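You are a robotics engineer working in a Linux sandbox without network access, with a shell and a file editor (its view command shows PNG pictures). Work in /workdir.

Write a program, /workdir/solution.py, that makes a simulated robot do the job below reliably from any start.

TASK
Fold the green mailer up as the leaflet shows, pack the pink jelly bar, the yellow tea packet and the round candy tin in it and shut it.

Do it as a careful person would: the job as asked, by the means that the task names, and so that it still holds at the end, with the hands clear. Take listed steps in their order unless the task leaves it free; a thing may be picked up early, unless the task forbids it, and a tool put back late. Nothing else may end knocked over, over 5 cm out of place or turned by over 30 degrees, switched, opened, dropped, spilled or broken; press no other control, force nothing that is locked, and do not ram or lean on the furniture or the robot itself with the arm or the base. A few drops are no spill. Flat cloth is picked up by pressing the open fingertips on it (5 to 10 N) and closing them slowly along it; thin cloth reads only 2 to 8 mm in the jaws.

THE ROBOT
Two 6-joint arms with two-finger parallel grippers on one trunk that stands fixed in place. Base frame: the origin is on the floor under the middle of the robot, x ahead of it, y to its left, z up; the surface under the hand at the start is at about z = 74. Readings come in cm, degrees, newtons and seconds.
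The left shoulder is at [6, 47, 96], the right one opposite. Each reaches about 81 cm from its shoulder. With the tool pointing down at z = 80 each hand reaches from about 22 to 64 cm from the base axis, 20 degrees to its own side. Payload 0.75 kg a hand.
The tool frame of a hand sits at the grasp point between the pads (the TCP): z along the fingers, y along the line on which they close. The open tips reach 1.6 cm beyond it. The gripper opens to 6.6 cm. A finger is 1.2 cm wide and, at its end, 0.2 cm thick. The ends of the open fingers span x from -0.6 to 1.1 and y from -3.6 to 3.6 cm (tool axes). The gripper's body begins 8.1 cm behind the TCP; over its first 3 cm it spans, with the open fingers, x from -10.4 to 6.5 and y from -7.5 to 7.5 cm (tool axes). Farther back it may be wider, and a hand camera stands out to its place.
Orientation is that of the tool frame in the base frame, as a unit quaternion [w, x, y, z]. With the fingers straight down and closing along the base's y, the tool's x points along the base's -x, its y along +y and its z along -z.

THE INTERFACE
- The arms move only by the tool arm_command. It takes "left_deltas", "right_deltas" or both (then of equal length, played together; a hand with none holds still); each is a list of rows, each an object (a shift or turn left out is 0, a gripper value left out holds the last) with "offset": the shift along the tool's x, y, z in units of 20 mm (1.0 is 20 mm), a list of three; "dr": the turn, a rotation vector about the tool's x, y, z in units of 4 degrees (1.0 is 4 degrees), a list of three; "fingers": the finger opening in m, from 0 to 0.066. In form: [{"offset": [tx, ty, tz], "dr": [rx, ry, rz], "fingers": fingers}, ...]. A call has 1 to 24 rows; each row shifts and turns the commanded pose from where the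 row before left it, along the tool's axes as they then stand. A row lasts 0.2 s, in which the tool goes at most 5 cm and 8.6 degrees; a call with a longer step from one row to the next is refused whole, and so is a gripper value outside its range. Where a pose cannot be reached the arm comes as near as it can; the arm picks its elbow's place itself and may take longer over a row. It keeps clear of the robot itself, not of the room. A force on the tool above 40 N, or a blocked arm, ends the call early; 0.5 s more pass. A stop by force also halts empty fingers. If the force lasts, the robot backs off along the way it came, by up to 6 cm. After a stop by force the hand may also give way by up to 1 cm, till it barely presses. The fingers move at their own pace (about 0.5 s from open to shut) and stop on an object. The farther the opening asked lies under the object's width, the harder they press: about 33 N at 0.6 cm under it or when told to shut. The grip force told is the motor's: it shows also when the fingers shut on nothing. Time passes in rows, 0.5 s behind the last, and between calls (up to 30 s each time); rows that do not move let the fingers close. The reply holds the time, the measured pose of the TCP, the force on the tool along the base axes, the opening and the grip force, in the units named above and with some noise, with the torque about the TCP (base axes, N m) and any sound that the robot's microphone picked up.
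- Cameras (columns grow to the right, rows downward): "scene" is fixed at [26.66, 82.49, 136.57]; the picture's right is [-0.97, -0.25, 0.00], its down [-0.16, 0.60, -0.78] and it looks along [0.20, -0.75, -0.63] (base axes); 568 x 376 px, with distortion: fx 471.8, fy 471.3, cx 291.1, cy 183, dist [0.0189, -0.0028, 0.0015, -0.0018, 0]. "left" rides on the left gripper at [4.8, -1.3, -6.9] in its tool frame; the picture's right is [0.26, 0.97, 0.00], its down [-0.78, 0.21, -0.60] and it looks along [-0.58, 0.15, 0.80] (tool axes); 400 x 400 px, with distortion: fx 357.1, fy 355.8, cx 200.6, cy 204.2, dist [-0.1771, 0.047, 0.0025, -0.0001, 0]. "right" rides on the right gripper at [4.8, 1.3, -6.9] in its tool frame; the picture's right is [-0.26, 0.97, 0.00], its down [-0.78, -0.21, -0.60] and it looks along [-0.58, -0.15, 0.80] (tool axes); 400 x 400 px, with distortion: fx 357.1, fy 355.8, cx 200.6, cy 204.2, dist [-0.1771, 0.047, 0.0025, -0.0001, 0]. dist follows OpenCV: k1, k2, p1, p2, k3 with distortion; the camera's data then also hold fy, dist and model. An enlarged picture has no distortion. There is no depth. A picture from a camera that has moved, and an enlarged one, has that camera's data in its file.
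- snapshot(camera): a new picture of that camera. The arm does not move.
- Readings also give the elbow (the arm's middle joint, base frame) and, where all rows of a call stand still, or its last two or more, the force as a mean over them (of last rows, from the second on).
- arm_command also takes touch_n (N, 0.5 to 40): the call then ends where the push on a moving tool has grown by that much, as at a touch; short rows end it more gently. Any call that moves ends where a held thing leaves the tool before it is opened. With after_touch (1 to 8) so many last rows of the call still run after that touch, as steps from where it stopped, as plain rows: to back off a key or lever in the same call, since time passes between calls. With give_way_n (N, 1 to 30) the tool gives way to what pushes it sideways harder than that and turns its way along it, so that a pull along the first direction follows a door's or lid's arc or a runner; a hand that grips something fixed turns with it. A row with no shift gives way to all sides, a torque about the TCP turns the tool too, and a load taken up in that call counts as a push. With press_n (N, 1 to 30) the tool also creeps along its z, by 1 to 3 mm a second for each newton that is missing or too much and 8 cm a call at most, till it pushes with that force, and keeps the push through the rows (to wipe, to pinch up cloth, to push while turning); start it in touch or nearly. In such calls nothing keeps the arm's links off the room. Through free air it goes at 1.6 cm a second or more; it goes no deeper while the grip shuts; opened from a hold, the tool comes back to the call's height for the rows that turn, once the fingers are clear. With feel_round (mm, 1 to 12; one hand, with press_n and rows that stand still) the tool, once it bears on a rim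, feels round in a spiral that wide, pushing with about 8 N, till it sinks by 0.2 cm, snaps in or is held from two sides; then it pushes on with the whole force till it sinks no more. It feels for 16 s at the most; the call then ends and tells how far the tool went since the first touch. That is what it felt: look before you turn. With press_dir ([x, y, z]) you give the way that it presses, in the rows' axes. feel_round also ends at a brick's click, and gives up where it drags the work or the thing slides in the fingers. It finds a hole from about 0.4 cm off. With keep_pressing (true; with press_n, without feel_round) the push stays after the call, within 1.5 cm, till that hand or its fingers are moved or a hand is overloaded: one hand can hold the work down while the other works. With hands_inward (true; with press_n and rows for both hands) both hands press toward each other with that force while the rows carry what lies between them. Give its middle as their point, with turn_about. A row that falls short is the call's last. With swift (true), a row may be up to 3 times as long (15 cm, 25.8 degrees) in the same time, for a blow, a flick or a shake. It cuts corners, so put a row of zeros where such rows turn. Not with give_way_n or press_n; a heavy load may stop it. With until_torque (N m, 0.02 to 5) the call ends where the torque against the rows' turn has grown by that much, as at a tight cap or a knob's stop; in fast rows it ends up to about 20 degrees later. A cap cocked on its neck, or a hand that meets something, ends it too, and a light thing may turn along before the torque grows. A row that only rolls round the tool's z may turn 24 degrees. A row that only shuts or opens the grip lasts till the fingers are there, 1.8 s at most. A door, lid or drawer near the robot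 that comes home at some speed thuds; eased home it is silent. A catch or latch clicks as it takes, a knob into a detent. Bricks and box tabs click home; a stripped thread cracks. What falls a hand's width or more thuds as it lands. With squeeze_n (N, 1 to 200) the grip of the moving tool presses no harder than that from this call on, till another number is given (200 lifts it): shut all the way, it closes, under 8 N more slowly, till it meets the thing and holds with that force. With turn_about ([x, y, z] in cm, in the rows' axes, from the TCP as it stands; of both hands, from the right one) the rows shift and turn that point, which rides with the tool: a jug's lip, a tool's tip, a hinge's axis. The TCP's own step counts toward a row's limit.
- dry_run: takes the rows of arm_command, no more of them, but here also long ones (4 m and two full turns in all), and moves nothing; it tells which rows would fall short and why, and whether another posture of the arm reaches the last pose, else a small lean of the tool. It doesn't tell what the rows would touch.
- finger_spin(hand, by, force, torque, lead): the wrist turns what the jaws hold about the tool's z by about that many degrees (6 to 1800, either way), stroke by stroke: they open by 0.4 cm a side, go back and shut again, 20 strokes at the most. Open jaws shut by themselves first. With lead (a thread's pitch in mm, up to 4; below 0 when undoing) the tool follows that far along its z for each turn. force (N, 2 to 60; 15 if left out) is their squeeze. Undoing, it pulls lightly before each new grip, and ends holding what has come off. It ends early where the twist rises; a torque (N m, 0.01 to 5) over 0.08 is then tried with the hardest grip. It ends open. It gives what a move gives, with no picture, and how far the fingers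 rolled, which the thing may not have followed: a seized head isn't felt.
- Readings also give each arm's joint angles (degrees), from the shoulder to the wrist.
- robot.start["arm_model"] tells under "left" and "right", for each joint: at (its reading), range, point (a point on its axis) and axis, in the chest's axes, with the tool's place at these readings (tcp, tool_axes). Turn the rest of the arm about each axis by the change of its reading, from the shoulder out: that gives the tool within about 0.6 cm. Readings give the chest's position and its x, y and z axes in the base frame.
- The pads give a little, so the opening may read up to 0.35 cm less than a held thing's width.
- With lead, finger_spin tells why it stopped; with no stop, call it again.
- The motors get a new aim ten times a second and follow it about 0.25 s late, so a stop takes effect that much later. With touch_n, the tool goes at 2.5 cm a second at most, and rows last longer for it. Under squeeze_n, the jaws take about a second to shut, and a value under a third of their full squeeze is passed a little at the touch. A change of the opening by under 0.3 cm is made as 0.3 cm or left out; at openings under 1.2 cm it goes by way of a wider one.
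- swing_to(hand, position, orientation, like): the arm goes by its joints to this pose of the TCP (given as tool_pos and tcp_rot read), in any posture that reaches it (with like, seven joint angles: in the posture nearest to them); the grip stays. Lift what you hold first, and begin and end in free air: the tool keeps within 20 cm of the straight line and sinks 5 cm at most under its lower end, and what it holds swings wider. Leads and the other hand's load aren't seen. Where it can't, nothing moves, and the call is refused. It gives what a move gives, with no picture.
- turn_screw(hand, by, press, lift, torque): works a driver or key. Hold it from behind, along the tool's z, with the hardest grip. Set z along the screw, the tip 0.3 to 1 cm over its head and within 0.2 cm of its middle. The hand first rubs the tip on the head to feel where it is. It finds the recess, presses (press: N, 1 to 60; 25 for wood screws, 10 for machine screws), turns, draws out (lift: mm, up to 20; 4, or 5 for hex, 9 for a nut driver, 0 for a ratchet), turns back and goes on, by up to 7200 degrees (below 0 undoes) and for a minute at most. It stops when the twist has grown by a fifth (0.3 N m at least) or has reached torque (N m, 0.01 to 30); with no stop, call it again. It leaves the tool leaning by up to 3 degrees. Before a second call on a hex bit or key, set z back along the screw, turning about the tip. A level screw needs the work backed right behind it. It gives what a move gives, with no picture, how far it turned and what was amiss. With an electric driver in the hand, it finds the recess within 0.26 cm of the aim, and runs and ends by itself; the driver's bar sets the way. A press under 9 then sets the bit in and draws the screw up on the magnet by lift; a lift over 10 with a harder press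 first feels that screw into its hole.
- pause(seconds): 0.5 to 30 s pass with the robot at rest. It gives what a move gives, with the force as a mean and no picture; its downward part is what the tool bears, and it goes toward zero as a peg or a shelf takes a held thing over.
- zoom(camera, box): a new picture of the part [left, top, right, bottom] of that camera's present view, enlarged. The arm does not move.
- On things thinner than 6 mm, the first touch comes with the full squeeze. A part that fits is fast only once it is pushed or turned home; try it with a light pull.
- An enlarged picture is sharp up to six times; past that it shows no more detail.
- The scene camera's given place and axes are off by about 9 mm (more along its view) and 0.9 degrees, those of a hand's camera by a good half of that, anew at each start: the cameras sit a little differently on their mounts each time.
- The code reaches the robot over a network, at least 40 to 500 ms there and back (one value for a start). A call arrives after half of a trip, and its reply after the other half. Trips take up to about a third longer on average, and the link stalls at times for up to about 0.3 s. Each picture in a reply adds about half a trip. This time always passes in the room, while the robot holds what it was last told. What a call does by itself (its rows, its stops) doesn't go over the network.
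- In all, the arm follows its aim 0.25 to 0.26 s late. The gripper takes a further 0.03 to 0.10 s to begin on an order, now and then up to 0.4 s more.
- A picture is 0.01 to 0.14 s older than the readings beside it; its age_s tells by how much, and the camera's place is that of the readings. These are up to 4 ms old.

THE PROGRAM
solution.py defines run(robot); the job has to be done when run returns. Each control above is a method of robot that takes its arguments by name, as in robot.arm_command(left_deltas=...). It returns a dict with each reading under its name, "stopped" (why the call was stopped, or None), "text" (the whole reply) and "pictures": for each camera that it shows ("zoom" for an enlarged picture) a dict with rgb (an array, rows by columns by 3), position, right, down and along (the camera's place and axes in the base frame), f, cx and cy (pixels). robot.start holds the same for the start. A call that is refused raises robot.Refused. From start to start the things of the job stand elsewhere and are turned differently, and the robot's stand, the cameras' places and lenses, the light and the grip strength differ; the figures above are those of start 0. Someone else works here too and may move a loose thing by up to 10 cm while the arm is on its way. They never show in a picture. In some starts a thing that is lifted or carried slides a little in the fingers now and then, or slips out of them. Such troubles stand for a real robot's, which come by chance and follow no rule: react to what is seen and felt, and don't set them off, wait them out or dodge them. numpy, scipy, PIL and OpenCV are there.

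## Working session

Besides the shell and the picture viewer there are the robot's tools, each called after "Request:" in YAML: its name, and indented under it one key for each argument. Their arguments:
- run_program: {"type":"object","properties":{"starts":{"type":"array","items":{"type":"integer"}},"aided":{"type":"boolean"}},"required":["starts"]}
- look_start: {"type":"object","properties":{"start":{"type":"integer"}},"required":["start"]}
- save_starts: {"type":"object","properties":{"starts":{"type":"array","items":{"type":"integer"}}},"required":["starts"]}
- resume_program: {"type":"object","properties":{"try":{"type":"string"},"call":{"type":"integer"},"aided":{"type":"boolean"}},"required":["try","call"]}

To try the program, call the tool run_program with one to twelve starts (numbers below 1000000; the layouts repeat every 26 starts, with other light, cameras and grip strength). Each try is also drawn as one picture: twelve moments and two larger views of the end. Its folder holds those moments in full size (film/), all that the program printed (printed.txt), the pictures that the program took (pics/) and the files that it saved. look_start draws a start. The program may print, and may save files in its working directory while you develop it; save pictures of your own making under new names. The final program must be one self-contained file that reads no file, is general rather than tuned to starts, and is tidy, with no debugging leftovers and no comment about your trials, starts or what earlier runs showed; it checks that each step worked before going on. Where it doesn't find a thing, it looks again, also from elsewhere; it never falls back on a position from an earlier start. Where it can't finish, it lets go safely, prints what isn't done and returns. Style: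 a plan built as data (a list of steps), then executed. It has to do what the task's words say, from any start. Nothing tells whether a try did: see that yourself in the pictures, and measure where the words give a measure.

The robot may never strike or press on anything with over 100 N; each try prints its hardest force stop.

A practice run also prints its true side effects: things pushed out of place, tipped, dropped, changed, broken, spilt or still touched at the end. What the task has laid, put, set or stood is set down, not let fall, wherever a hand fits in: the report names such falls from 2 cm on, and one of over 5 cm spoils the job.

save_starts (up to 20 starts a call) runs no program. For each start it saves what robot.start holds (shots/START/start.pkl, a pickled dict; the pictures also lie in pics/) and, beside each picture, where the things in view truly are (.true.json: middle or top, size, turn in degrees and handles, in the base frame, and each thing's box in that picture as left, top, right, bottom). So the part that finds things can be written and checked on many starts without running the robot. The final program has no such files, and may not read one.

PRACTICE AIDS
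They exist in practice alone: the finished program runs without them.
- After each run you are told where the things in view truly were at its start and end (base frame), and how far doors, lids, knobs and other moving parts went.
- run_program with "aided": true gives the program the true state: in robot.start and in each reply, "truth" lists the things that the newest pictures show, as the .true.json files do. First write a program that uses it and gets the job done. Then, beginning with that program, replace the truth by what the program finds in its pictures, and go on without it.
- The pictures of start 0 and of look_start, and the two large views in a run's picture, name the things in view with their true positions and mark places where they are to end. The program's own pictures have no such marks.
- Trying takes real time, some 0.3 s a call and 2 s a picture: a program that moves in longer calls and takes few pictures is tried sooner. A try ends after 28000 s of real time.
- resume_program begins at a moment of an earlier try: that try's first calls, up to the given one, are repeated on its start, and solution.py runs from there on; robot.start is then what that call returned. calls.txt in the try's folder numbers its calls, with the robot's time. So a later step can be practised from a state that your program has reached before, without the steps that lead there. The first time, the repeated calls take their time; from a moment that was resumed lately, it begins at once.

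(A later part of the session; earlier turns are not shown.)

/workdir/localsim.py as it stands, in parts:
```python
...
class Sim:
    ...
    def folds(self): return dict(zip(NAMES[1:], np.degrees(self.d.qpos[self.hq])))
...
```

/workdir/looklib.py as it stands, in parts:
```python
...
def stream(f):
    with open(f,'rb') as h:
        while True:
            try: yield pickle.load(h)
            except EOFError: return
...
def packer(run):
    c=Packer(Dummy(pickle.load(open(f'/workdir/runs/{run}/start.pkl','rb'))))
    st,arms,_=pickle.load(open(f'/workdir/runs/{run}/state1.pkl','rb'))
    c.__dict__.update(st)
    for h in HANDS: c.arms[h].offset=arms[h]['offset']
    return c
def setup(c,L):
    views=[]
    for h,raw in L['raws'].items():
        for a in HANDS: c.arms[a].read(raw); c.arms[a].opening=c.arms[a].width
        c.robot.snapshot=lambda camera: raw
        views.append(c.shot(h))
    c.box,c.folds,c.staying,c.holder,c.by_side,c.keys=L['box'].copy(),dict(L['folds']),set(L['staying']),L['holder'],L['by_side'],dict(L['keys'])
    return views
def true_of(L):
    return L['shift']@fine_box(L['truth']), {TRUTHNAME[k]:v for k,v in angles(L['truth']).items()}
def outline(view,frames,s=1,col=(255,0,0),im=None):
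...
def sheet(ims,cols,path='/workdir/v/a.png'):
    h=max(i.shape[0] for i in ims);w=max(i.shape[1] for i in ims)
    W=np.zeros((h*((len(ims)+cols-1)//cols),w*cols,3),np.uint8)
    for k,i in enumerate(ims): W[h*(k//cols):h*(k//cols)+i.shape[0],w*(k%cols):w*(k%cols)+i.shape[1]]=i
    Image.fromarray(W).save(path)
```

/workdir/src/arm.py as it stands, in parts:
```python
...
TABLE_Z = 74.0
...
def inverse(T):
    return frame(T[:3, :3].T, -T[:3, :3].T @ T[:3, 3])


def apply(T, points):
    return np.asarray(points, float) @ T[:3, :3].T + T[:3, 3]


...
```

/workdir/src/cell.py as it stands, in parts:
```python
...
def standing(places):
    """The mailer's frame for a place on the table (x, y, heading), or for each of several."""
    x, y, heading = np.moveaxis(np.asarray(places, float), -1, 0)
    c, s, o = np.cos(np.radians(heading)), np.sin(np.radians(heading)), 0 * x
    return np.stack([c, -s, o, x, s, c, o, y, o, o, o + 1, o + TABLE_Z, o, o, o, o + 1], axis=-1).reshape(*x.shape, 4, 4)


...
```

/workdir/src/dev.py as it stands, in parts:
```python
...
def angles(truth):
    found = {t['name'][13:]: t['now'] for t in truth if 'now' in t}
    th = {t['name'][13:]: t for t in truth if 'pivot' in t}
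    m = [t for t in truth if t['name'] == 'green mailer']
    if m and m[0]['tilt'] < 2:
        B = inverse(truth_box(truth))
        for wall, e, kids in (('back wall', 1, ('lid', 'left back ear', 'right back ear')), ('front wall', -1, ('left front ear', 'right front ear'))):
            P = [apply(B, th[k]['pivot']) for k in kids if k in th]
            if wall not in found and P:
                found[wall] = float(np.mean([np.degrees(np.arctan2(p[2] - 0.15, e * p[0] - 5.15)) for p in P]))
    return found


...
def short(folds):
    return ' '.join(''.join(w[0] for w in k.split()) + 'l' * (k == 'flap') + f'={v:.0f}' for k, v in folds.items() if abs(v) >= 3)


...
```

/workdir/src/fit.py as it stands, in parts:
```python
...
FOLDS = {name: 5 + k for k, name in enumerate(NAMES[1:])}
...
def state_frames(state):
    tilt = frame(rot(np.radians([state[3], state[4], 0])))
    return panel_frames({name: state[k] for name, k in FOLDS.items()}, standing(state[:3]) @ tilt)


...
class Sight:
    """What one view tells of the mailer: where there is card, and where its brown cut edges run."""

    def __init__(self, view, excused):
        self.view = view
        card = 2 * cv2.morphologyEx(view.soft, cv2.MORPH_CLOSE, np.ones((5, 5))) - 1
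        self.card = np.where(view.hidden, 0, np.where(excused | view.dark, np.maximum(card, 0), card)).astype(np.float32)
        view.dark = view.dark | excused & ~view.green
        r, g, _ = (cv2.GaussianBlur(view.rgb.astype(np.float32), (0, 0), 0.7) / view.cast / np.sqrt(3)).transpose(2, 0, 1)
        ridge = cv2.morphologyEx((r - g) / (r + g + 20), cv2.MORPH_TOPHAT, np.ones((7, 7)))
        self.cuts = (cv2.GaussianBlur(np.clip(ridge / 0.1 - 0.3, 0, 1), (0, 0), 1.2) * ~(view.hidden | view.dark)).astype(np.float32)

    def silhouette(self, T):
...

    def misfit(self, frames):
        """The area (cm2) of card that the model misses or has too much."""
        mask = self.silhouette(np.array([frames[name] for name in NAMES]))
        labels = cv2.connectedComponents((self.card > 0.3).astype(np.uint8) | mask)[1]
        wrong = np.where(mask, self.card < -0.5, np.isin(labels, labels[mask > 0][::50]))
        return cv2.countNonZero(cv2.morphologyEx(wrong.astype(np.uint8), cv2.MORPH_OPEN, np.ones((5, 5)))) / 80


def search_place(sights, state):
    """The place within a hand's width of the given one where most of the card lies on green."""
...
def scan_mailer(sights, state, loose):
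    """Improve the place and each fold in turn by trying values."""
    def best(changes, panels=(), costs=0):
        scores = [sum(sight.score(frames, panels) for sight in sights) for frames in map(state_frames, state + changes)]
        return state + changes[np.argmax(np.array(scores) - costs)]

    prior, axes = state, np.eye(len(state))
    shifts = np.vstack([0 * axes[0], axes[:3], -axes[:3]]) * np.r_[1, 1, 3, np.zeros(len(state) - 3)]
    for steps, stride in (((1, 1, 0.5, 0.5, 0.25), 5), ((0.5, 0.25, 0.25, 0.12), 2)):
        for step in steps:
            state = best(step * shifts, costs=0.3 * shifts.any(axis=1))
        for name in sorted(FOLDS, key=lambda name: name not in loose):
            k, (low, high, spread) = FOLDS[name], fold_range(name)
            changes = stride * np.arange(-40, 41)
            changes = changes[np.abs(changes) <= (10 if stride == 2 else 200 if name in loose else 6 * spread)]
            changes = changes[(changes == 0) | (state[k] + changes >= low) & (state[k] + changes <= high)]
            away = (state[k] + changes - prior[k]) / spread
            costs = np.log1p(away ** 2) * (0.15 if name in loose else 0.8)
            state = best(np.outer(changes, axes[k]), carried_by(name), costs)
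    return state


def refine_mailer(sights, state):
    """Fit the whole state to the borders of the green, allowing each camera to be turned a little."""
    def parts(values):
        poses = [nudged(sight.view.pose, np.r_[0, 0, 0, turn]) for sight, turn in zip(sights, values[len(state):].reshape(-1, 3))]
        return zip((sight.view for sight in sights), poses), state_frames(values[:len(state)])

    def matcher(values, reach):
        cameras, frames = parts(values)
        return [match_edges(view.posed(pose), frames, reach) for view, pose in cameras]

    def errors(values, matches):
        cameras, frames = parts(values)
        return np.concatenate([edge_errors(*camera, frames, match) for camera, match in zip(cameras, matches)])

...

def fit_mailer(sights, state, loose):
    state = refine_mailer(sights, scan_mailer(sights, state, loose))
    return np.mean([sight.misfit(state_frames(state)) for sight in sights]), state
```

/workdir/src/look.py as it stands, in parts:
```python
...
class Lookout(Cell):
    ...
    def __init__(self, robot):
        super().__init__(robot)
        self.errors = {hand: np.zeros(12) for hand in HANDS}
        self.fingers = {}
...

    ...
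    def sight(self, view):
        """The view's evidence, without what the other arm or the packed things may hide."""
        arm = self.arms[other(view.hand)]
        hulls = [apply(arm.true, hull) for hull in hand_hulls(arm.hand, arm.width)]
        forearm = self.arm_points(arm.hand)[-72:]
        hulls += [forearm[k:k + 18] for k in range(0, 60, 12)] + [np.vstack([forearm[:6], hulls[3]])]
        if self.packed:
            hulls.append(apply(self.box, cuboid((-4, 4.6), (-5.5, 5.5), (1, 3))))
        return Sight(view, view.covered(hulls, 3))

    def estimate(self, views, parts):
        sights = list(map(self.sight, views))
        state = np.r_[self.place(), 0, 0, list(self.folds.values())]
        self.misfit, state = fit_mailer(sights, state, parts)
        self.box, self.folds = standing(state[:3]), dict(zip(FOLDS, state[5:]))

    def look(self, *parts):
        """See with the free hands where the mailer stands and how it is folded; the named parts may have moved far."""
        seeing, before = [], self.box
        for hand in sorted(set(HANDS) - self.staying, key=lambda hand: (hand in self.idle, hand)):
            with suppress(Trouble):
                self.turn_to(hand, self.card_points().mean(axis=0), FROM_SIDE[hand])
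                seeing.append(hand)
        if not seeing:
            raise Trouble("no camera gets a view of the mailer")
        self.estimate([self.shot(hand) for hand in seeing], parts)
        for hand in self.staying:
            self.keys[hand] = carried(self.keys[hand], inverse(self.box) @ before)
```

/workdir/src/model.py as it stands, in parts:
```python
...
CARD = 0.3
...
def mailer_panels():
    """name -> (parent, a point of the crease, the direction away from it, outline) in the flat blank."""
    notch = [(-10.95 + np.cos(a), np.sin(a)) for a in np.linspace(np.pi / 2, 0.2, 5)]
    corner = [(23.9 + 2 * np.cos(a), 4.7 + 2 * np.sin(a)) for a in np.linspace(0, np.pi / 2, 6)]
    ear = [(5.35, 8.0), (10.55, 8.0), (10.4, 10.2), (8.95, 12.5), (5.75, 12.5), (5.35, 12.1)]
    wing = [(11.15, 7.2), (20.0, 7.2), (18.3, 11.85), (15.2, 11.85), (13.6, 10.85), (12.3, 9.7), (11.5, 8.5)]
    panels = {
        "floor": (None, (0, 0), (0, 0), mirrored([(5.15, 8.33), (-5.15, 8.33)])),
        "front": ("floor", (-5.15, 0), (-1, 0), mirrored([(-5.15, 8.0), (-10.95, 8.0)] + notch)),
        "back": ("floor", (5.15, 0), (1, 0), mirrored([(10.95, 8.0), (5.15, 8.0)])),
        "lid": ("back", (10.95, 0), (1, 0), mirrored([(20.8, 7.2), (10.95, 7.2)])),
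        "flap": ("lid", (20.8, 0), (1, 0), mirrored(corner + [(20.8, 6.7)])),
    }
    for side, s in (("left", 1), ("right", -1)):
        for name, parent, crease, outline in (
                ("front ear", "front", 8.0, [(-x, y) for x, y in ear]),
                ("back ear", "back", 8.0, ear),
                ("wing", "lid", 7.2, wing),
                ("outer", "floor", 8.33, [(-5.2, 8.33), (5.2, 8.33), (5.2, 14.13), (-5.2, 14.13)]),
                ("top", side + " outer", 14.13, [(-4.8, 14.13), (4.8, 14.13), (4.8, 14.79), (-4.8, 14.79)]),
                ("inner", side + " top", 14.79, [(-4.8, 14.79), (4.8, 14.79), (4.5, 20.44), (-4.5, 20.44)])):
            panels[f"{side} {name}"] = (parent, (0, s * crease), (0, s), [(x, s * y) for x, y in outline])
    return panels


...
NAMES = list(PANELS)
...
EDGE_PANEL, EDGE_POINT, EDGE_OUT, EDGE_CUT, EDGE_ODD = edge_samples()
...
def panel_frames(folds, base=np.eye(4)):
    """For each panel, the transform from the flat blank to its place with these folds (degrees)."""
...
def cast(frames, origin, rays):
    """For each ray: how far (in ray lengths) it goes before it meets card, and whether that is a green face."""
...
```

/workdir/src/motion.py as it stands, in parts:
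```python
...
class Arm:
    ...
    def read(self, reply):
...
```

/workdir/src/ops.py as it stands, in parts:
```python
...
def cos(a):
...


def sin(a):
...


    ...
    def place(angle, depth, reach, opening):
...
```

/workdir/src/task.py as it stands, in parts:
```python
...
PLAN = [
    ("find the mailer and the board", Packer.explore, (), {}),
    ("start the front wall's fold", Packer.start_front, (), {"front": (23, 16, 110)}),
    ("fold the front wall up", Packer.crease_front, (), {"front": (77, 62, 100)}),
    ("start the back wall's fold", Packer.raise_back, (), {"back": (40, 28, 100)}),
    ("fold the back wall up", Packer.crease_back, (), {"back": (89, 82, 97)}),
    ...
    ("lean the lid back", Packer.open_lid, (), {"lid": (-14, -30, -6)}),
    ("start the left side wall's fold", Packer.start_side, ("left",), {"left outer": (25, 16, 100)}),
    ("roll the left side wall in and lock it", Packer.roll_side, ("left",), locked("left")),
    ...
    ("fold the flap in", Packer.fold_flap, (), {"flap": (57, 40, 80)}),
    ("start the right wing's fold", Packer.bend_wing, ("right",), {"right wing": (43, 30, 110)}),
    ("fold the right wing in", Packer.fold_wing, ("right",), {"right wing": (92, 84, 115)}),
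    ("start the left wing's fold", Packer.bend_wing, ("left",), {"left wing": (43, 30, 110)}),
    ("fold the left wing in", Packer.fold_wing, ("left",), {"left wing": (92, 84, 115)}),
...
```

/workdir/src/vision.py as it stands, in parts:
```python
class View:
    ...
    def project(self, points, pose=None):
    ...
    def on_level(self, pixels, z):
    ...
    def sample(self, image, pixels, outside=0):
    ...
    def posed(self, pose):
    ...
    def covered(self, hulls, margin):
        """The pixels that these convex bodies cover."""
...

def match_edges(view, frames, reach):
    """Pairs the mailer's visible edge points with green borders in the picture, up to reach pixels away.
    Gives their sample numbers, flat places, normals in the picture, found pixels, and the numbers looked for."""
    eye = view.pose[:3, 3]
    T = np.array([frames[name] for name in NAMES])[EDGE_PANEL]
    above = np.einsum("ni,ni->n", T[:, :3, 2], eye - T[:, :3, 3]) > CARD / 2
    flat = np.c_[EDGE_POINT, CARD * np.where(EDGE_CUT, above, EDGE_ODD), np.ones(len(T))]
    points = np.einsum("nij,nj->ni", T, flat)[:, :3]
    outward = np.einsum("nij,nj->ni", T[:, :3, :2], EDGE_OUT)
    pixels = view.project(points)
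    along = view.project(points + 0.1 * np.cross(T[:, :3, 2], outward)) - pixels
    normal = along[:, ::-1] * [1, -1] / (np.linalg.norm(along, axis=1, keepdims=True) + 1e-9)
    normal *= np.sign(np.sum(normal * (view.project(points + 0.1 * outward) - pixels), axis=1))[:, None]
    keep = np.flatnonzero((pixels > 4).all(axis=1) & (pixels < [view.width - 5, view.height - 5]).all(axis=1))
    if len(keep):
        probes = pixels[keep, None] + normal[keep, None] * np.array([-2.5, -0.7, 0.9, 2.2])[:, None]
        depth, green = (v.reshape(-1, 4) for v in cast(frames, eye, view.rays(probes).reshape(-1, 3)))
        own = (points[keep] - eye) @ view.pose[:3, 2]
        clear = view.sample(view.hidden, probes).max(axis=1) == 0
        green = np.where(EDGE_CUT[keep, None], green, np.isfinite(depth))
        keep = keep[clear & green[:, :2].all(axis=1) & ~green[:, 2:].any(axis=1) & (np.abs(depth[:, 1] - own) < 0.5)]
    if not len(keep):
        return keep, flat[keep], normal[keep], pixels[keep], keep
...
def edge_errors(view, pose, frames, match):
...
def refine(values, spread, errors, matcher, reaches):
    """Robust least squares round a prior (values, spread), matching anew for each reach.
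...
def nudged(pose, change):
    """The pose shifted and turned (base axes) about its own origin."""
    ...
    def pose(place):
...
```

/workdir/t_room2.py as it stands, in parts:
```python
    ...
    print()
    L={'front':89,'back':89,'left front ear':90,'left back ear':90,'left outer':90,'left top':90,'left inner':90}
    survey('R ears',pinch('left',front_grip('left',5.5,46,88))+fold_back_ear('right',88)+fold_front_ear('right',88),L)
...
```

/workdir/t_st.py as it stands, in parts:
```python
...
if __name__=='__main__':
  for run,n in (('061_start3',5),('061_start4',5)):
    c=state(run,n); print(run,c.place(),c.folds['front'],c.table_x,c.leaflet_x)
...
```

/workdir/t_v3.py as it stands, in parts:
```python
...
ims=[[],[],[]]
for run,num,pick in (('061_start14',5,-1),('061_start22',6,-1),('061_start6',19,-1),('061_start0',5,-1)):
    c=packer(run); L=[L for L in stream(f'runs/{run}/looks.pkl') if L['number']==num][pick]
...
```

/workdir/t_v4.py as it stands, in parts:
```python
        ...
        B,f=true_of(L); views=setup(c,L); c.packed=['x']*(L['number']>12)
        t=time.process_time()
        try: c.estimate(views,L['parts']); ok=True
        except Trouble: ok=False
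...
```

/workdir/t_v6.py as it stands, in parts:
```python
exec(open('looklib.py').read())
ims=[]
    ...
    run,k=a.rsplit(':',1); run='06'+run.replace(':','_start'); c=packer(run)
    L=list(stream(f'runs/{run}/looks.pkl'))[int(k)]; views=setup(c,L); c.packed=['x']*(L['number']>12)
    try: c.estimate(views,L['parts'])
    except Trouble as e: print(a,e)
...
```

View /workdir/v/a.png

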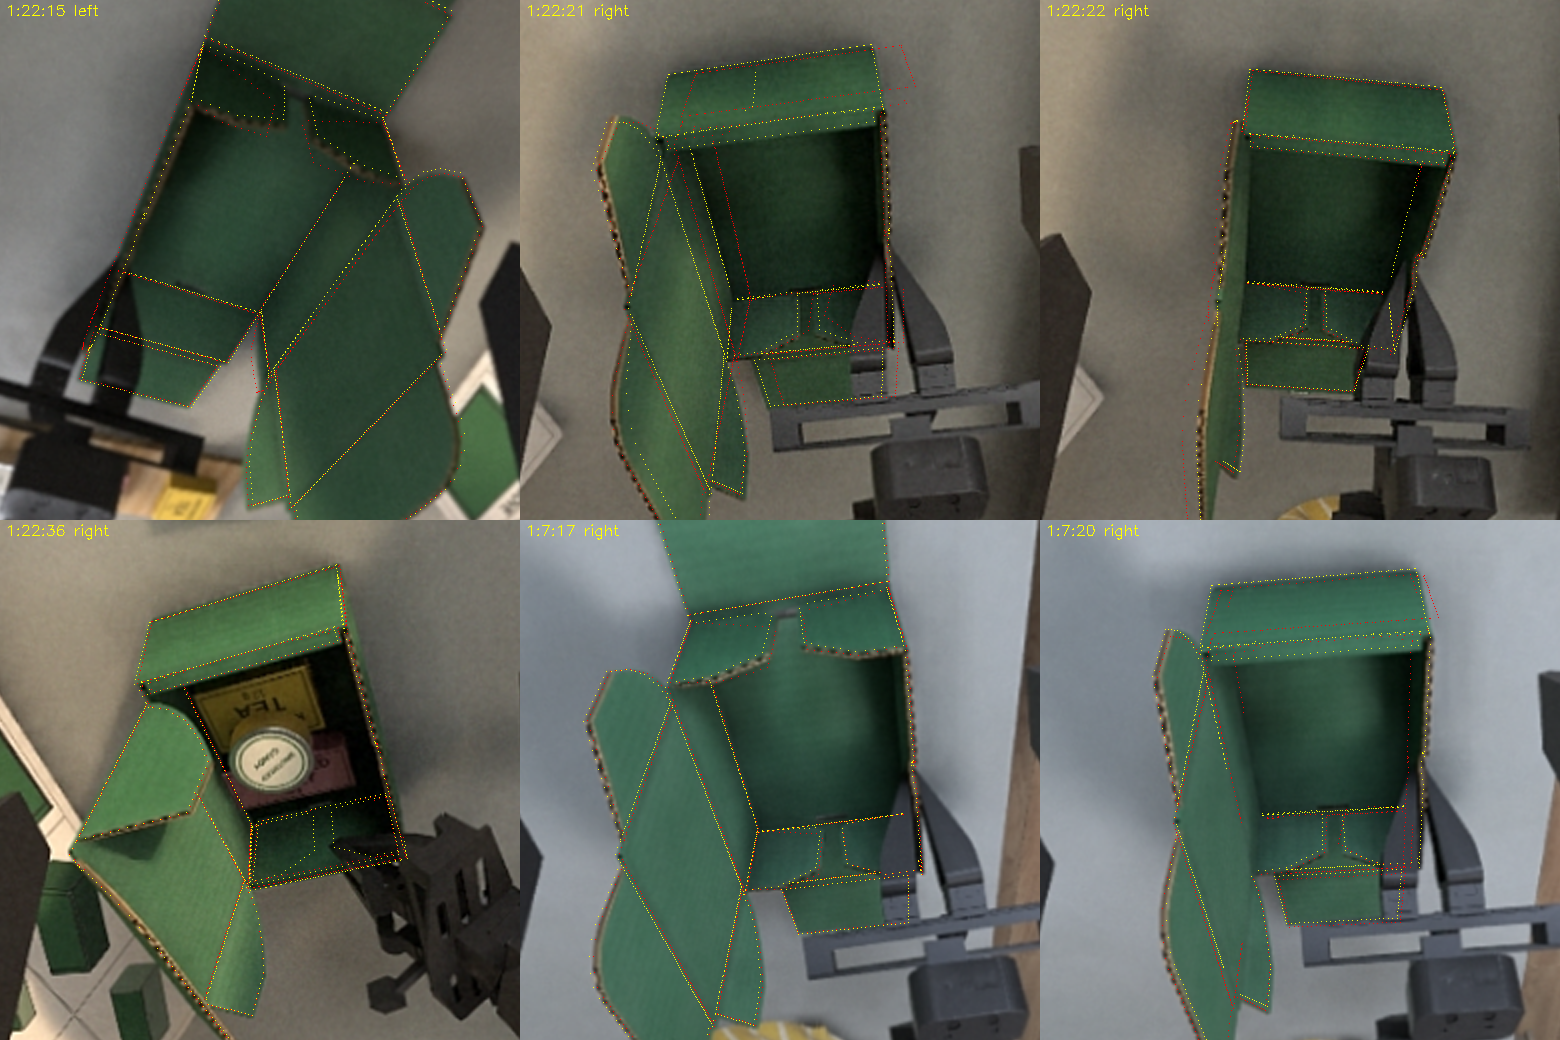

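```bash
cd /workdir; cat > t_v7.py <<'E'
exec(open('looklib.py').read())
acc=[[] for _ in EDGE_PANEL]; tops=[]
for run in ['061_start7','061_start22','061_start14','061_start0','061_start6','061_start21','061_start3','061_start4']:
    c=packer(run)
    for L in stream(f'runs/{run}/looks.pkl'):
        if L['number']!=1: continue
        B,f=true_of(L)
        if abs(f.get('front',0))>2: continue
        frames=panel_frames({},B)
        for v in setup(c,L):
            c.sight(v); start=v.pose
            ch,_=refine(np.zeros(6),[.3,.3,.3,.005,.005,.005],lambda ch,m:edge_errors(v,nudged(start,ch),frames,m),lambda ch,r:match_edges(v.posed(nudged(start,ch)),frames,r),[4,3,3])
            w=v.posed(nudged(start,ch)); m=match_edges(w,frames,4)
            P=apply(inverse(B),w.on_level(m[3],TABLE_Z+CARD))[:,:2]
            for k,p in zip(m[0],P): acc[k].append((p-EDGE_POINT[k])@EDGE_OUT[k])
for n in ('front','left front ear','right back ear','left back ear','left wing','right wing','flap','left outer','left inner'):
    print(n,' '.join(f'({EDGE_POINT[k][0]:.1f},{EDGE_POINT[k][1]:.1f}){np.median(acc[k])*100:.0f}' for k in np.flatnonzero(EDGE_PANEL==NAMES.index(n))[::1 if 'ear' in n else 3] if len(acc[k])>3))
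E
python t_v7.py
```

```text
front (-10.9,7.5)-14 (-10.9,6.4)-15 (-10.9,5.4)-14 (-10.9,4.3)-11 (-10.9,3.3)-7 (-10.0,-0.4)-10 (-10.9,-1.9)-11 (-10.9,-2.9)-13 (-10.9,-4.0)-14 (-10.9,-5.0)-13 (-10.9,-6.1)-13 (-10.9,-7.1)-14 (-10.8,-8.0)-8
left front ear (-10.5,8.2)8 (-10.5,8.6)5 (-10.5,8.9)6 (-10.5,9.3)7 (-10.4,9.6)6 (-10.4,10.0)5 (-10.3,10.3)6 (-10.1,10.6)6 (-9.9,10.9)7 (-9.8,11.2)7 (-9.6,11.5)12 (-9.4,11.8)15 (-9.2,12.1)17 (-9.0,12.4)14 (-8.8,12.5)18 (-8.4,12.5)21 (-8.1,12.5)17 (-7.7,12.5)21 (-7.3,12.5)19 (-7.0,12.5)20 (-6.6,12.5)16 (-6.3,12.5)18 (-5.9,12.5)13 (-5.7,12.4)3 (-5.4,12.2)-7
right back ear (10.5,-8.2)8 (10.5,-8.6)6 (10.5,-8.9)5 (10.5,-9.3)5 (10.4,-9.6)5 (10.4,-10.0)2 (10.3,-10.3)-0 (10.1,-10.6)1 (9.9,-10.9)3 (9.8,-11.2)4 (9.6,-11.5)6 (9.4,-11.8)6 (9.2,-12.1)8 (9.0,-12.4)6 (8.8,-12.5)4 (8.4,-12.5)4 (8.1,-12.5)5 (7.7,-12.5)4 (7.3,-12.5)5 (7.0,-12.5)5 (6.6,-12.5)5 (6.3,-12.5)5 (5.9,-12.5)2 (5.7,-12.4)-1 (5.4,-12.2)-8
left back ear (10.5,8.2)6 (10.5,8.6)4 (10.5,8.9)4 (10.5,9.3)4 (10.4,9.6)4 (10.4,10.0)1 (10.3,10.3)-1 (10.1,10.6)0 (9.9,10.9)2 (9.8,11.2)4 (9.6,11.5)5 (9.4,11.8)6 (9.2,12.1)8 (9.0,12.4)8 (8.8,12.5)8 (8.4,12.5)8 (8.1,12.5)8 (7.7,12.5)8 (7.3,12.5)7 (7.0,12.5)7 (6.6,12.5)8 (6.3,12.5)8 (5.9,12.5)4 (5.7,12.4)-1 (5.4,12.2)-6
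left wing (19.7,8.0)-0 (19.3,9.0)0 (19.0,10.0)1 (18.6,11.0)1 (18.1,11.8)5 (17.1,11.8)9 (16.1,11.8)7 (15.0,11.8)2 (14.1,11.2)2 (13.2,10.5)1 (12.4,9.8)-2 (11.8,8.9)5 (11.4,8.0)6
right wing (19.7,-8.0)-2 (19.3,-9.0)-1 (19.0,-10.0)0 (18.6,-11.0)0 (18.1,-11.8)6 (17.1,-11.8)7 (16.1,-11.8)7 (15.0,-11.8)2 (14.1,-11.2)1 (13.2,-10.5)-0 (12.4,-9.8)-4 (11.8,-8.9)2 (11.4,-8.0)7
flap (25.9,4.9)-18 (25.6,5.7)-23 (24.9,6.4)-21 (24.1,6.7)-13 (23.0,6.7)-4 (22.0,6.7)-5 (21.0,6.7)-3 (21.0,-6.7)-6 (22.0,-6.7)-6 (23.0,-6.7)-7 (24.1,-6.7)-13 (24.9,-6.4)-23 (25.6,-5.7)-27 (25.9,-4.9)-22 (25.9,-3.8)-16 (25.9,-2.8)-12 (25.9,-1.7)-12 (25.9,-0.7)-10 (25.9,0.3)-12 (25.9,1.4)-12 (25.9,2.4)-12 (25.9,3.5)-12 (25.9,4.5)-15
left outer (5.2,12.6)1 (5.2,13.6)0 (-5.2,13.6)2 (-5.2,12.6)-1
left inner (4.8,15.0)-1 (4.7,16.0)0 (4.7,17.1)0 (4.6,18.1)-0 (4.6,19.2)1 (4.5,20.3)-6 (3.6,20.4)-12 (2.6,20.4)-12 (1.6,20.4)-11 (0.5,20.4)1 (-0.5,20.4)2 (-1.6,20.4)-7 (-2.6,20.4)-5 (-3.6,20.4)-6 (-4.5,20.3)-5 (-4.6,19.2)0 (-4.6,18.1)0 (-4.7,17.1)1 (-4.7,16.0)0 (-4.8,15.0)0
```

```bash
cd /workdir; python - <<'E'
p='src/model.py'; s=open(p).read()
s=s.replace("notch = [(-10.95 + np.cos(a), np.sin(a))","notch = [(-10.87 + np.cos(a), np.sin(a))").replace("(-10.95, 8.0)] + notch","(-10.87, 8.0)] + notch")
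s=s.replace("corner = [(23.9 + 2 * np.cos(a), 4.7 + 2 * np.sin(a))","corner = [(23.6 + 2.2 * np.cos(a), 4.5 + 2.2 * np.sin(a))")
s=s.replace("ear = [(5.35, 8.0), (10.55, 8.0), (10.4, 10.2), (8.95, 12.5), (5.75, 12.5), (5.35, 12.1)]","ear = [(5.4, 8.0), (10.6, 8.0), (10.45, 10.2), (9.0, 12.55), (5.8, 12.55), (5.4, 12.1)]")
open(p,'w').write(s)

p='src/vision.py'; s=open(p).read()
old=s[s.index('def match_edges'):s.index('    keep = np.flatnonzero((pixels > 4)')]
new='''def outline_in(view, frames, levels):
    """For the outline's samples, at these levels (cm) in the card or, with None, on the side that is seen: their flat
    places, true places, pixels, normals in the picture, and how squarely the card's edge faces the camera there."""
    T = np.array([frames[name] for name in NAMES])[EDGE_PANEL]
    if levels is None:
        above = np.einsum("ni,ni->n", T[:, :3, 2], view.pose[:3, 3] - T[:, :3, 3]) > CARD / 2
        levels = CARD * np.where(EDGE_CUT, above, EDGE_ODD)
    flat = np.c_[EDGE_POINT, levels + np.zeros(len(T)), np.ones(len(T))]
    points = np.einsum("nij,nj->ni", T, flat)[:, :3]
    outward = np.einsum("nij,nj->ni", T[:, :3, :2], EDGE_OUT)
    pixels, sight = view.project(points), view.pose[:3, 3] - points
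    along = view.project(points + 0.1 * np.cross(T[:, :3, 2], outward)) - pixels
    normal = along[:, ::-1] * [1, -1] / (np.linalg.norm(along, axis=1, keepdims=True) + 1e-9)
    normal *= np.where(np.sum(normal * (view.project(points + 0.1 * outward) - pixels), axis=1) < 0, -1, 1)[:, None]
    return flat, points, pixels, normal, np.sum(outward * sight, axis=1) / np.linalg.norm(sight, axis=1)


def match_edges(view, frames, reach, facing_below=1.0):
    """Pairs the mailer's visible outline with green borders in the picture, up to reach pixels away.
    Gives the samples' numbers, flat places, normals in the picture, found pixels, and the numbers looked for."""
    eye = view.pose[:3, 3]
    flat, points, pixels, normal, facing = outline_in(view, frames, None)
'''
s=s.replace(old,new)
s=s.replace("keep = np.flatnonzero((pixels > 4).all(axis=1) & (pixels < [view.width - 5, view.height - 5]).all(axis=1))",
"keep = np.flatnonzero((pixels > 4).all(axis=1) & (pixels < [view.width - 5, view.height - 5]).all(axis=1)\n                          & (facing * EDGE_CUT < facing_below))")
open(p,'w').write(s)

p='src/fit.py'; s=open(p).read()
s=s.replace('''        self.cuts = (cv2.GaussianBlur(np.clip(ridge / 0.1 - 0.3, 0, 1), (0, 0), 1.2) * ~(view.hidden | view.dark)).astype(np.float32)
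''','''        self.cuts = (cv2.GaussianBlur(np.clip(ridge / 0.12 - 0.25, 0, 1.3), (0, 0), 1) * ~(view.hidden | view.dark)).astype(np.float32)
''')
s=s.replace('''    def misfit(self, frames):''','''    def match(self, pose, frames, reach):
        """Pairs the cut edges that face the camera with brown lines, and the rest of the outline with green borders."""
        view = self.view.posed(pose)
        flat, points, pixels, normal, facing = outline_in(view, frames, CARD / 2)
        keep = np.flatnonzero(EDGE_CUT & (facing > 0.3))
        keep = keep[cast(frames, pose[:3, 3], points[keep] - pose[:3, 3])[0] > 0.985]
        matches = [match_edges(view, frames, reach, 0.3)]
        if len(keep):
            steps = np.arange(-reach - 1.5, reach + 1.51, 0.5)
            profile = view.sample(self.cuts, pixels[keep, None] + normal[keep, None] * steps[:, None])
            best = np.argmax(profile[:, 3:-3] * np.exp(-0.5 * (steps[3:-3] / reach) ** 2), axis=1)
            window = profile[np.arange(len(keep))[:, None], best[:, None] + np.arange(7)]
            offset = steps[best] + window ** 3 @ np.arange(7) / 2 / (np.sum(window ** 3, axis=1) + 1e-9)
            hit, offset = keep[window[:, 3] > 0.2], offset[window[:, 3] > 0.2]
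            matches.append((hit, flat[hit], normal[hit], pixels[hit] + normal[hit] * offset[:, None]))
        return [np.concatenate(parts) for parts in zip(*matches)]

    def misfit(self, frames):''')
s=s.replace('''        return zip((sight.view for sight in sights), poses), state_frames(values[:len(state)])''','''        return zip(sights, poses), state_frames(values[:len(state)])''')
s=s.replace("[match_edges(view.posed(pose), frames, reach) for view, pose in cameras]","[sight.match(pose, frames, reach) for sight, pose in cameras]")
s=s.replace("[edge_errors(*camera, frames, match) for camera, match in zip(cameras, matches)]","[edge_errors(sight.view, pose, frames, match) for (sight, pose), match in zip(cameras, matches)]")
s=s.replace("((1, 1, 0.5, 0.5, 0.25), 5), ((0.5, 0.25, 0.25, 0.12), 2)","((0.3, 0.3), 5), ((0.6, 0.3, 0.3, 0.15), 2)")
open(p,'w').write(s)
E
cat > e.sh <<'E'
#!/bin/bash
# usage: ./e.sh LIMIT runs...   evaluates estimate() on recorded looks
export OMP_NUM_THREADS=1 OPENBLAS_NUM_THREADS=1; L=$1; shift; rm -f /tmp/est*.pkl
printf "%s\n" "$@" | xargs -P2 -I{} python t_v4.py /tmp/est{}.pkl {}
python t_v5.py $L | sed 's/np.float64//g'
E
chmod +x e.sh; ./e.sh 1 061_start7 061_start22
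```

```text
85 cpu 0.65 mean [-0.05 -0.08 -0.07] p50/90/99 [[0.06 0.21 0.54]
 [0.13 0.32 0.49]
 [0.27 0.66 1.78]] misfit [ 0.    4.53 11.55]
b 6 ((-0.6), (3.9), (5.0)) | all [0.6 1.3 3.2]
fl 0 0 | all [0.7 3.1 4.1]
f 14 ((1.0), (2.5), (6.0)) | all [1.  2.5 7.4]
lbe 2 ((1.5), (1.6), (2.0)) | all [2.1 5.  8.9]
lfe 2 ((2.8), (2.9), (3.0)) | all [2.  4.4 5.1]
li 2 ((-1.6), (2.2), (2.0)) | all [0.2 0.9 1.9]
lo 4 ((-0.2), (0.8), (1.0)) | all [0.6 1.9 2.8]
lt 2 ((0.5), (1.0), (1.0)) | all [0.2 1.2 2.7]
lw 0 0 | all [ 0.7  2.1 10. ]
l 0 0 | all [0.6 1.6 6.1]
rbe 2 ((5.2), (5.6), (6.0)) | all [ 2.  5. 14.]
rfe 2 ((5.6), (6.5), (7.0)) | all [2.  5.  6.9]
ri 2 ((-2.2), (2.4), (2.0)) | all [0.1 0.8 2.1]
ro 4 ((-3.5), (8.3), (8.0)) | all [0.8 2.9 8.2]
rt 2 ((1.0), (1.2), (1.0)) | all [0.1 0.6 1.3]
rw 0 0 | all [0.6 2.6 7.3]
1:22 0 s 1 lr [1.2 0.2 5.2] m67 [0]
1:22 9 s 3 lr b [-0.  -0.1 -0.3] m1 [0] lw=0>-3/11
1:22 11 s 4 rl f [ 0.1 -0.2 -0.2] m10 [0]
1:22 13 s 4 lr b [-0.  -0.1 -0. ] m4 [0] rbe=0>-11/-24
1:22 15 s 5 l lfe lbe [-0.1 -0.3 -0.4] m9 [0]
1:22 18 s 6 r rfe rbe [ 0.  -0.1 -0.1] m0 [0] rfe=88>97/90 rbe=88>97/91
1:22 21 s 8 r ro rt ri [-0.   0.2 -0.4] m0 [1] ro=90>81/90
1:22 25 s 10 l [ 0.1 -0.3  0. ] m6 [0]
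1:22 27 s 11 l [-0.2 -0.5 -0.3] m1 [1]
1:22 31 s 13 l [-0.2 -0.5  0.4] m6 [0]
1:22 32 s 14 l [-0.2 -0.4 -0.5] m6 [0]
1:22 36 s 17 r rw [-0.  0. -1.] m19 [0]
1:22 37 s 18 lr f [-0.1  0.  -0.7] m13 [0]
1:7 11 s 4 lr b [-0.1 -0.1  0.4] m2 [0] rbe=0>-17/-32
1:7 14 s 6 rl f [-0.2 -0.1  0. ] m2 [0] f=87>77/71
1:7 20 s 8 r ro rt ri [-0.1  0.3 -0.1] m1 [0] ro=90>81/90
1:7 22 s 9 r l [-0.1  0.2 -0.1] m0 [1] lbe=91>79/91
```

```bash
cd /workdir; python - <<'E'
p='src/fit.py'; s=open(p).read()
s=s.replace('''    def __init__(self, view, excused):
        self.view = view
''','''    def __init__(self, view, excused, leaflet_x):
        self.view = view
        self.plain = view.on_level(np.indices(excused.shape).T, TABLE_Z)[..., 0].T < leaflet_x
''')
s=s.replace("np.isin(labels, labels[mask > 0][::50]))","np.isin(labels, labels[mask > 0][::50]) & self.plain)")
s=s.replace('''            away = (state[k] + changes - prior[k]) / spread
            costs = np.log1p(away ** 2) * (0.15 if name in loose else 0.8)
''','''            costs = 0.7 * np.log1p(((state[k] + changes - prior[k]) / spread) ** 2)
''')
old=s[s.index('def fit_mailer'):]
new='''def fit_mailer(sights, before, after, loose):
    """The state that explains the views, and its misfit. The search begins at the state after a step that has
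    worked; where that doesn't fit, also at the state before it, between them, and at other places."""
    fits = []
    for share, moved_far in ((1, False), (1, True), (0, False), (0.5, False), (0, True), (0.5, True)):
        if share == 1 or np.any(after != before):
            state = before + share * (after - before)
            state = refine_mailer(sights, scan_mailer(sights, search_place(sights, state) if moved_far else state, loose))
            fits.append((np.mean([sight.misfit(state_frames(state)) for sight in sights]) + len(fits) / 4, state))
            if fits[-1][0] < 3:
                break
    misfit, state = min(fits, key=lambda fit: fit[0])
    if misfit > 5:
        state = refine_mailer(sights, scan_mailer(sights, state, FOLDS))
        fits.append((np.mean([sight.misfit(state_frames(state)) for sight in sights]) + 3, state))
    return min(fits, key=lambda fit: fit[0])
'''
s=s.replace(old,new)
open(p,'w').write(s)
p='src/look.py'; s=open(p).read()
s=s.replace("return Sight(view, view.covered(hulls, 3))","return Sight(view, view.covered(hulls, 3), self.leaflet_x)")
old=s[s.index('    def estimate'):s.index('    def look(')]
new='''    def estimate(self, views, expected):
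        before, after = (np.r_[self.place(), 0, 0, list(folds.values())] for folds in (self.folds, {**self.folds, **expected}))
        self.misfit, state = fit_mailer(list(map(self.sight, views)), before, after, expected)
        self.box, self.folds = standing(state[:3]), dict(zip(FOLDS, state[5:]))

'''
s=s.replace(old,new)
open(p,'w').write(s)
s=open('t_v4.py').read()
s=s.replace("    c=packer(run)\n","    c=packer(run); last={}; rng=np.random.default_rng(1); MODE=os.environ.get('MODE','')\n").replace("out=[]","import os; out=[]")
s=s.replace("        t=time.process_time()\n","""        exp={p:c.folds[p] for p in L['parts']}; c.folds.update({p:last[p] for p in exp if p in last}); last={**L['folds'],**f}
        if MODE=='move':
            if k%2: continue
            a=rng.uniform(0,7); c.box=standing(c.place()+np.r_[rng.uniform(1,10)*np.array([np.cos(a),np.sin(a)]),rng.uniform(-25,25)])
        if MODE=='fail':
            if L['parts'] or k==0: continue
            exp={n:v[0] for n,v in PLAN[L['number']][3].items()}
            if not exp: continue
            L['parts']=list(exp)
        t=time.process_time()
""").replace("c.estimate(views,L['parts'])","c.estimate(views,exp)")
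open('t_v4.py','w').write(s)
s=open('t_v6.py').read().replace("c.estimate(views,L['parts'])","c.estimate(views,{p:c.folds[p] for p in L['parts']})"); open('t_v6.py','w').write(s)
E
./e.sh 1.4 $(cd runs; ls -d 060* 061*)
```

```text
404 cpu 1.12 mean [-0.   -0.05  0.04] p50/90/99 [[0.04 0.13 0.28]
 [0.07 0.22 0.47]
 [0.22 0.54 1.02]] misfit [ 0.    3.35 18.72]
b 36 ((0.3), (4.5), (6.0)) | all [0.5 1.6 4.4]
fl 0 0 | all [1.  4.1 6.6]
f 91 ((1.0), (2.5), (6.0)) | all [1.1 3.2 9.6]
lbe 10 ((0.7), (2.6), (4.0)) | all [ 1.6  3.9 25.6]
lfe 14 ((0.6), (4.3), (5.0)) | all [1.7 3.7 6.3]
li 7 ((-2.3), (3.7), (4.0)) | all [0.3 0.8 3.3]
lo 9 ((0.4), (1.8), (2.0)) | all [0.6 1.8 2.7]
lt 7 ((1.1), (9.1), (12.0)) | all [0.2 1.  7.5]
lw 0 0 | all [ 1.1  3.2 14.6]
l 8 ((-0.3), (1.8), (2.0)) | all [0.7 1.9 6.9]
rbe 14 ((4.1), (5.5), (11.0)) | all [ 1.6  3.8 15.1]
rfe 14 ((2.5), (6.7), (7.0)) | all [1.2 3.5 9. ]
ri 9 ((-2.0), (7.1), (24.0)) | all [0.2 0.9 2.4]
ro 15 ((1.2), (2.3), (3.0)) | all [0.7 1.9 3.4]
rt 8 ((0.9), (1.6), (2.0)) | all [0.2 1.  2.6]
rw 0 0 | all [ 0.8  3.8 26.7]
1:0 16 s 6 r [0.1 0.  0.2] m1 [0] lbe=88>88/-29
1:0 28 s 11 lr lo lt li [-0.   0.1 -0.1] m10 [0] lt=0>31/43
1:0 29 s 11 l [-0.  -0.9  0.5] m6 [1]
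1:0 30 s 11 lr lo lt li [0.  0.4 0. ] m4 [0] lt=43>46/53
1:0 31 s 11 l [ 0.  -0.2  0.2] m4 [0] lfe=90>114/89
1:6 20 s 6 r rfe rbe [-0.  -0.1 -0.1] m0 [0] rfe=88>97/90
1:6 44 s 20 lr l [0.  0.  0.4] m32 [0] lt=78>78/95 lbe=90>115/89
1:6 45 s 20 lr l [ 0.  -0.1  0.3] m0 [0] li=101>101/84
1:6 46 s 20 l [-0.1 -0.2 -0.6] m0 [0] rw=92>92/122
1:6 49 s 20 lr l [ 0.1 -0.  -0. ] m27 [0]
1:6 51 s 20 l [-0.1 -0.2 -0.7] m0 [0] rw=92>92/120
1:6 54 s 20 lr l [0.1 0.1 0.3] m27 [0]
1:6 56 s 20 l [-0.1 -0.1 -0.6] m0 [0] rw=92>92/120
1:6 59 s 20 lr l [ 0.  -0.   0.1] m25 [0]
1:14 14 s 4 lr b [0.  0.1 0. ] m3 [0] rbe=0>-11/-32
1:14 15 s 5 r [ 0. -0.  0.] m0 [0] lbe=-3>-3/-32
1:21 14 s 4 lr b [0.  0.  0.3] m4 [0] rbe=0>8/-16
1:21 22 s 6 r rfe rbe [0.  0.  0.1] m0 [0] rbe=88>101/90
1:17 20 s 4 lr b [0.1 0.  0.1] m13 [0] lw=11>53/11 lbe=-4>25/-1
0:6 18 s 4 lr b [ 0.  -0.1 -0. ] m3 [0] rbe=0>4/-12
0:6 27 s 6 r rfe rbe [-0.  -0.1 -0.2] m0 [0] rfe=88>98/91
0:6 30 s 8 r ro rt ri [-0.   0.1 -0. ] m44 [0] ri=96>96/72
0:6 31 s 8 lr ro rt ri [-0.   0.   0.1] m23 [0]
0:6 32 s 8 r [-0.   0.   0.4] m46 [0]
0:6 33 s 8 lr ro rt ri [-0.1  0.   0.1] m22 [0] rfe=90>65/90
0:6 34 s 8 r [0.  0.1 0.1] m46 [1]
0:6 35 s 8 r [0.  0.1 0.1] m45 [0]
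0:6 36 s 8 lr ro rt ri [-0.   0.  -0.2] m25 [0]
0:6 37 s 8 r [-0.1  0.1  0.1] m49 [0]
1:22 9 s 3 lr b [-0.  -0.1 -0.3] m1 [0] lw=0>-3/11
1:22 35 s 16 r rw [ 0.3  0.  -3.4] m3 [0] lw=10>27/10
1:22 36 s 17 r rw [-0.  0. -1.] m19 [0]
1:22 37 s 18 lr f [-0.1  0.  -0.7] m13 [0]
1:22 40 s 19 l lw [-0.1 -0.5  0.2] m3 [0] f=90>120/90
1:7 11 s 4 lr b [-0.1 -0.1  0.4] m2 [0] rbe=0>-17/-32
```

```bash
cd /workdir; python t_v6.py 0:6:30 1:6:44 1:22:36 1:17:20 1:22:35 1:22:40 1:0:31
```

```text
(no output)
```

View /workdir/v/a.png

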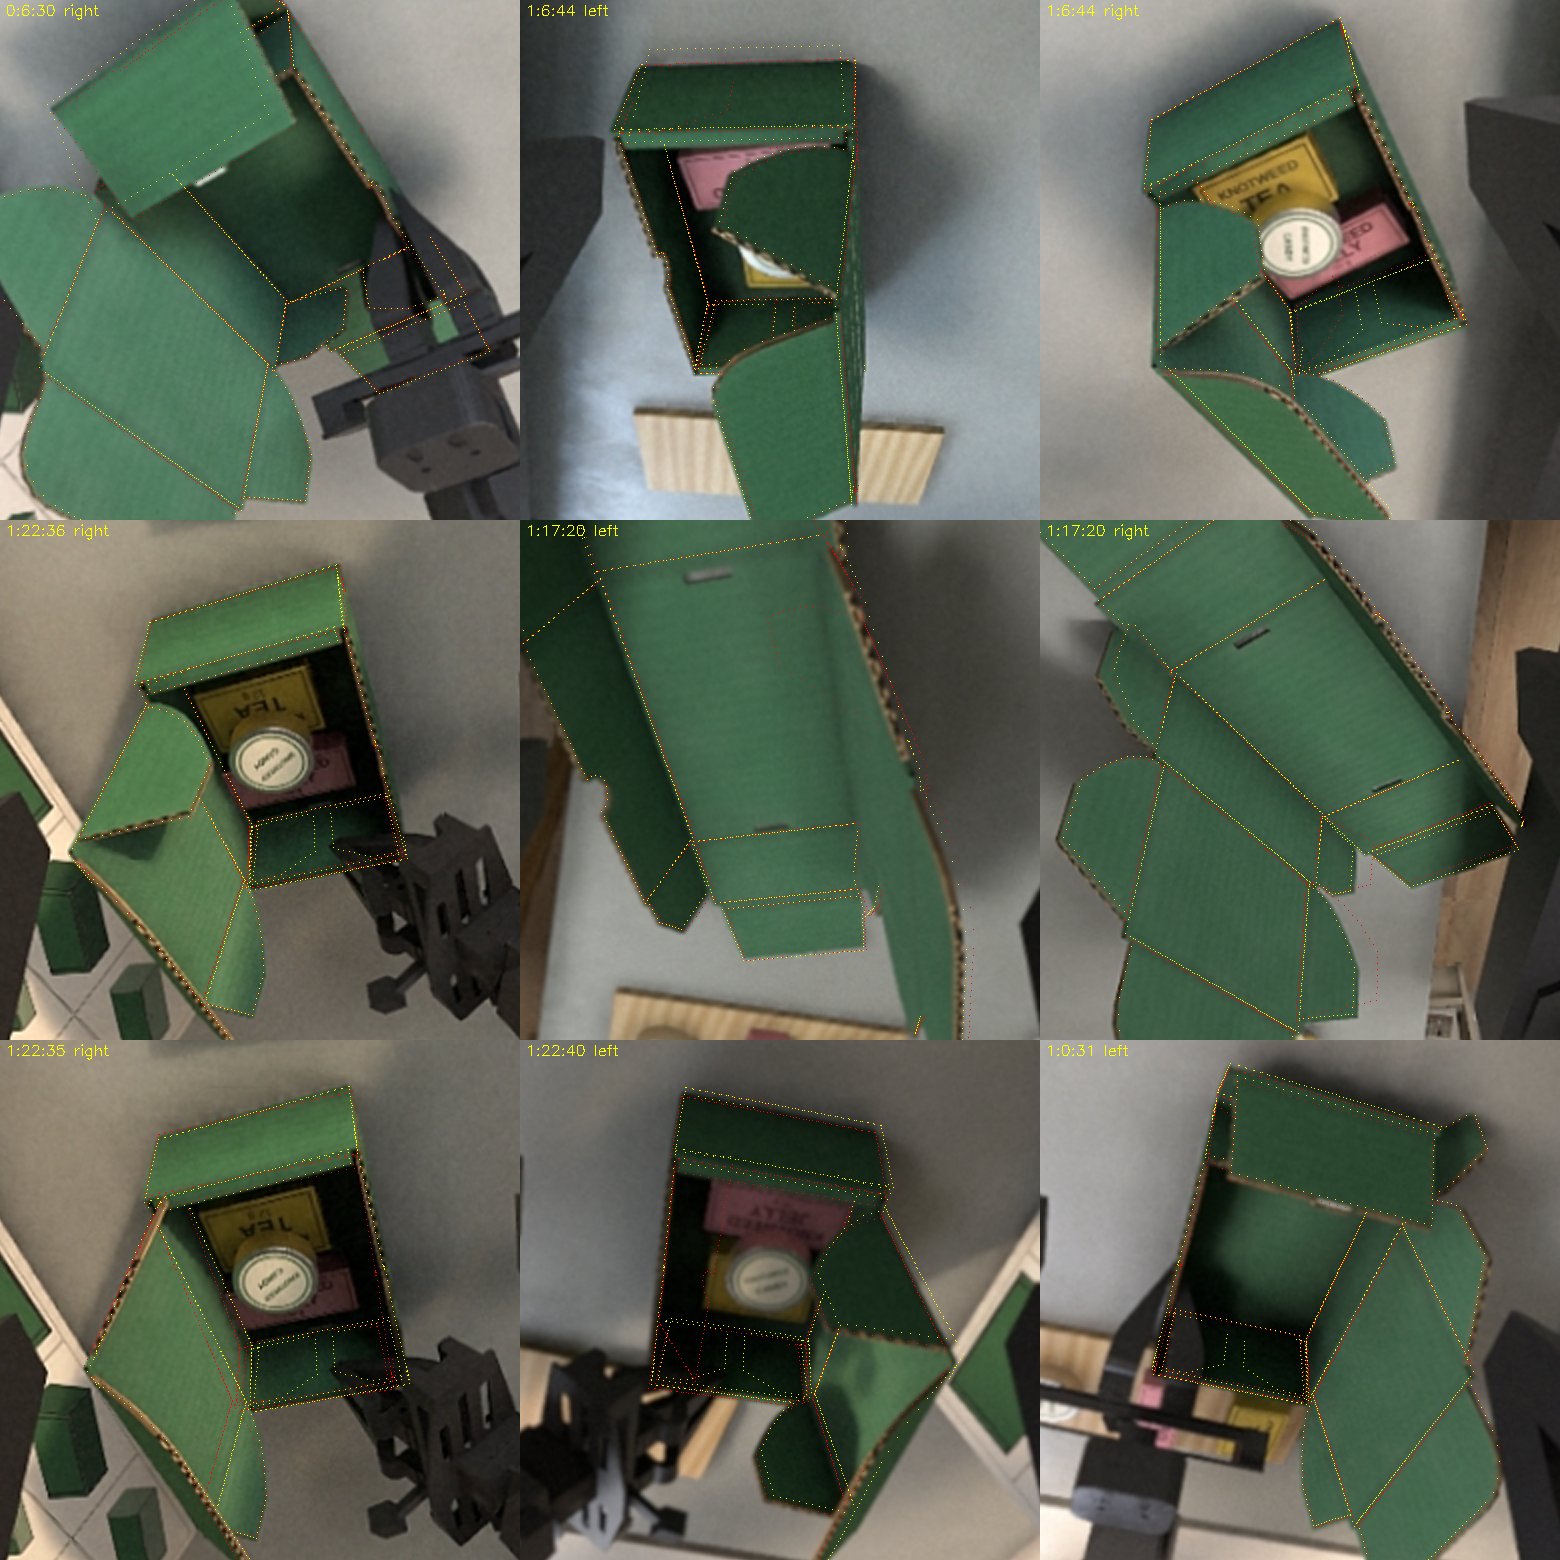

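```bash
cd /workdir; cat > t_v8.py <<'E'
exec(open('looklib.py').read())
ims=[]
for a in sys.argv[1:]:
    run,k=a.rsplit(':',1); run='06'+run.replace(':','_start'); c=packer(run)
    L=list(stream(f'runs/{run}/looks.pkl'))[int(k)]; views=setup(c,L); c.packed=['x']*(L['number']>12)
    print(a,'prior',short(c.folds),'| true',short(true_of(L)[1]))
    with suppress(Trouble): c.estimate(views,{p:c.folds[p] for p in L['parts']})
    print('  fit',round(c.misfit),short(c.folds))
    for v in views:
        s=c.sight(v); fr=panel_frames(c.folds,c.box)
        ims.append(outline(v,fr)); ims.append(outline(v,fr,im=np.dstack([(s.card*127+128).astype(np.uint8)]*3)))
sheet(ims,4)
E
python t_v8.py 0:6:30 1:6:44 1:22:36
```

```text
0:6:30 prior f=88 b=79 lfe=91 lbe=87 lw=10 rfe=90 rbe=89 ro=90 rt=82 ri=96 | true f=88 lfe=91 lbe=87 rfe=90 b=81 ri=72 rbe=88 ro=52
  fit 44 f=90 b=80 fl=4 lfe=91 lbe=87 lw=11 rfe=92 rbe=89 ro=55 rt=6 ri=96
1:6:44 prior f=90 b=89 l=90 fl=124 lfe=90 lbe=90 lw=92 lo=90 lt=78 li=101 rfe=90 rbe=90 rw=92 ro=90 rt=80 ri=100 | true lw=69 fl=62 rw=92 rt=80 lt=95 lbe=89 rfe=90 ro=90 lo=90 ri=99 b=91 f=90
  fit 32 f=91 b=89 l=5 fl=61 lfe=90 lbe=115 lw=74 lo=91 lt=78 li=101 rfe=99 rbe=90 rw=92 ro=90 rt=80 ri=100
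1:22:36 prior f=90 b=90 l=-11 fl=57 lfe=90 lbe=90 lw=10 lo=90 lt=82 li=98 rfe=89 rbe=89 rw=92 ro=90 rt=81 ri=98 | true lt=81 lfe=90 li=99 lo=90 lbe=90 f=90 lw=10 b=90 l=-14 ri=98 rt=81
  fit 19 f=91 b=90 l=-14 fl=55 lfe=84 lbe=84 lw=13 lo=92 lt=82 li=98 rfe=89 rbe=89 rw=97 ro=89 rt=81 ri=98
```

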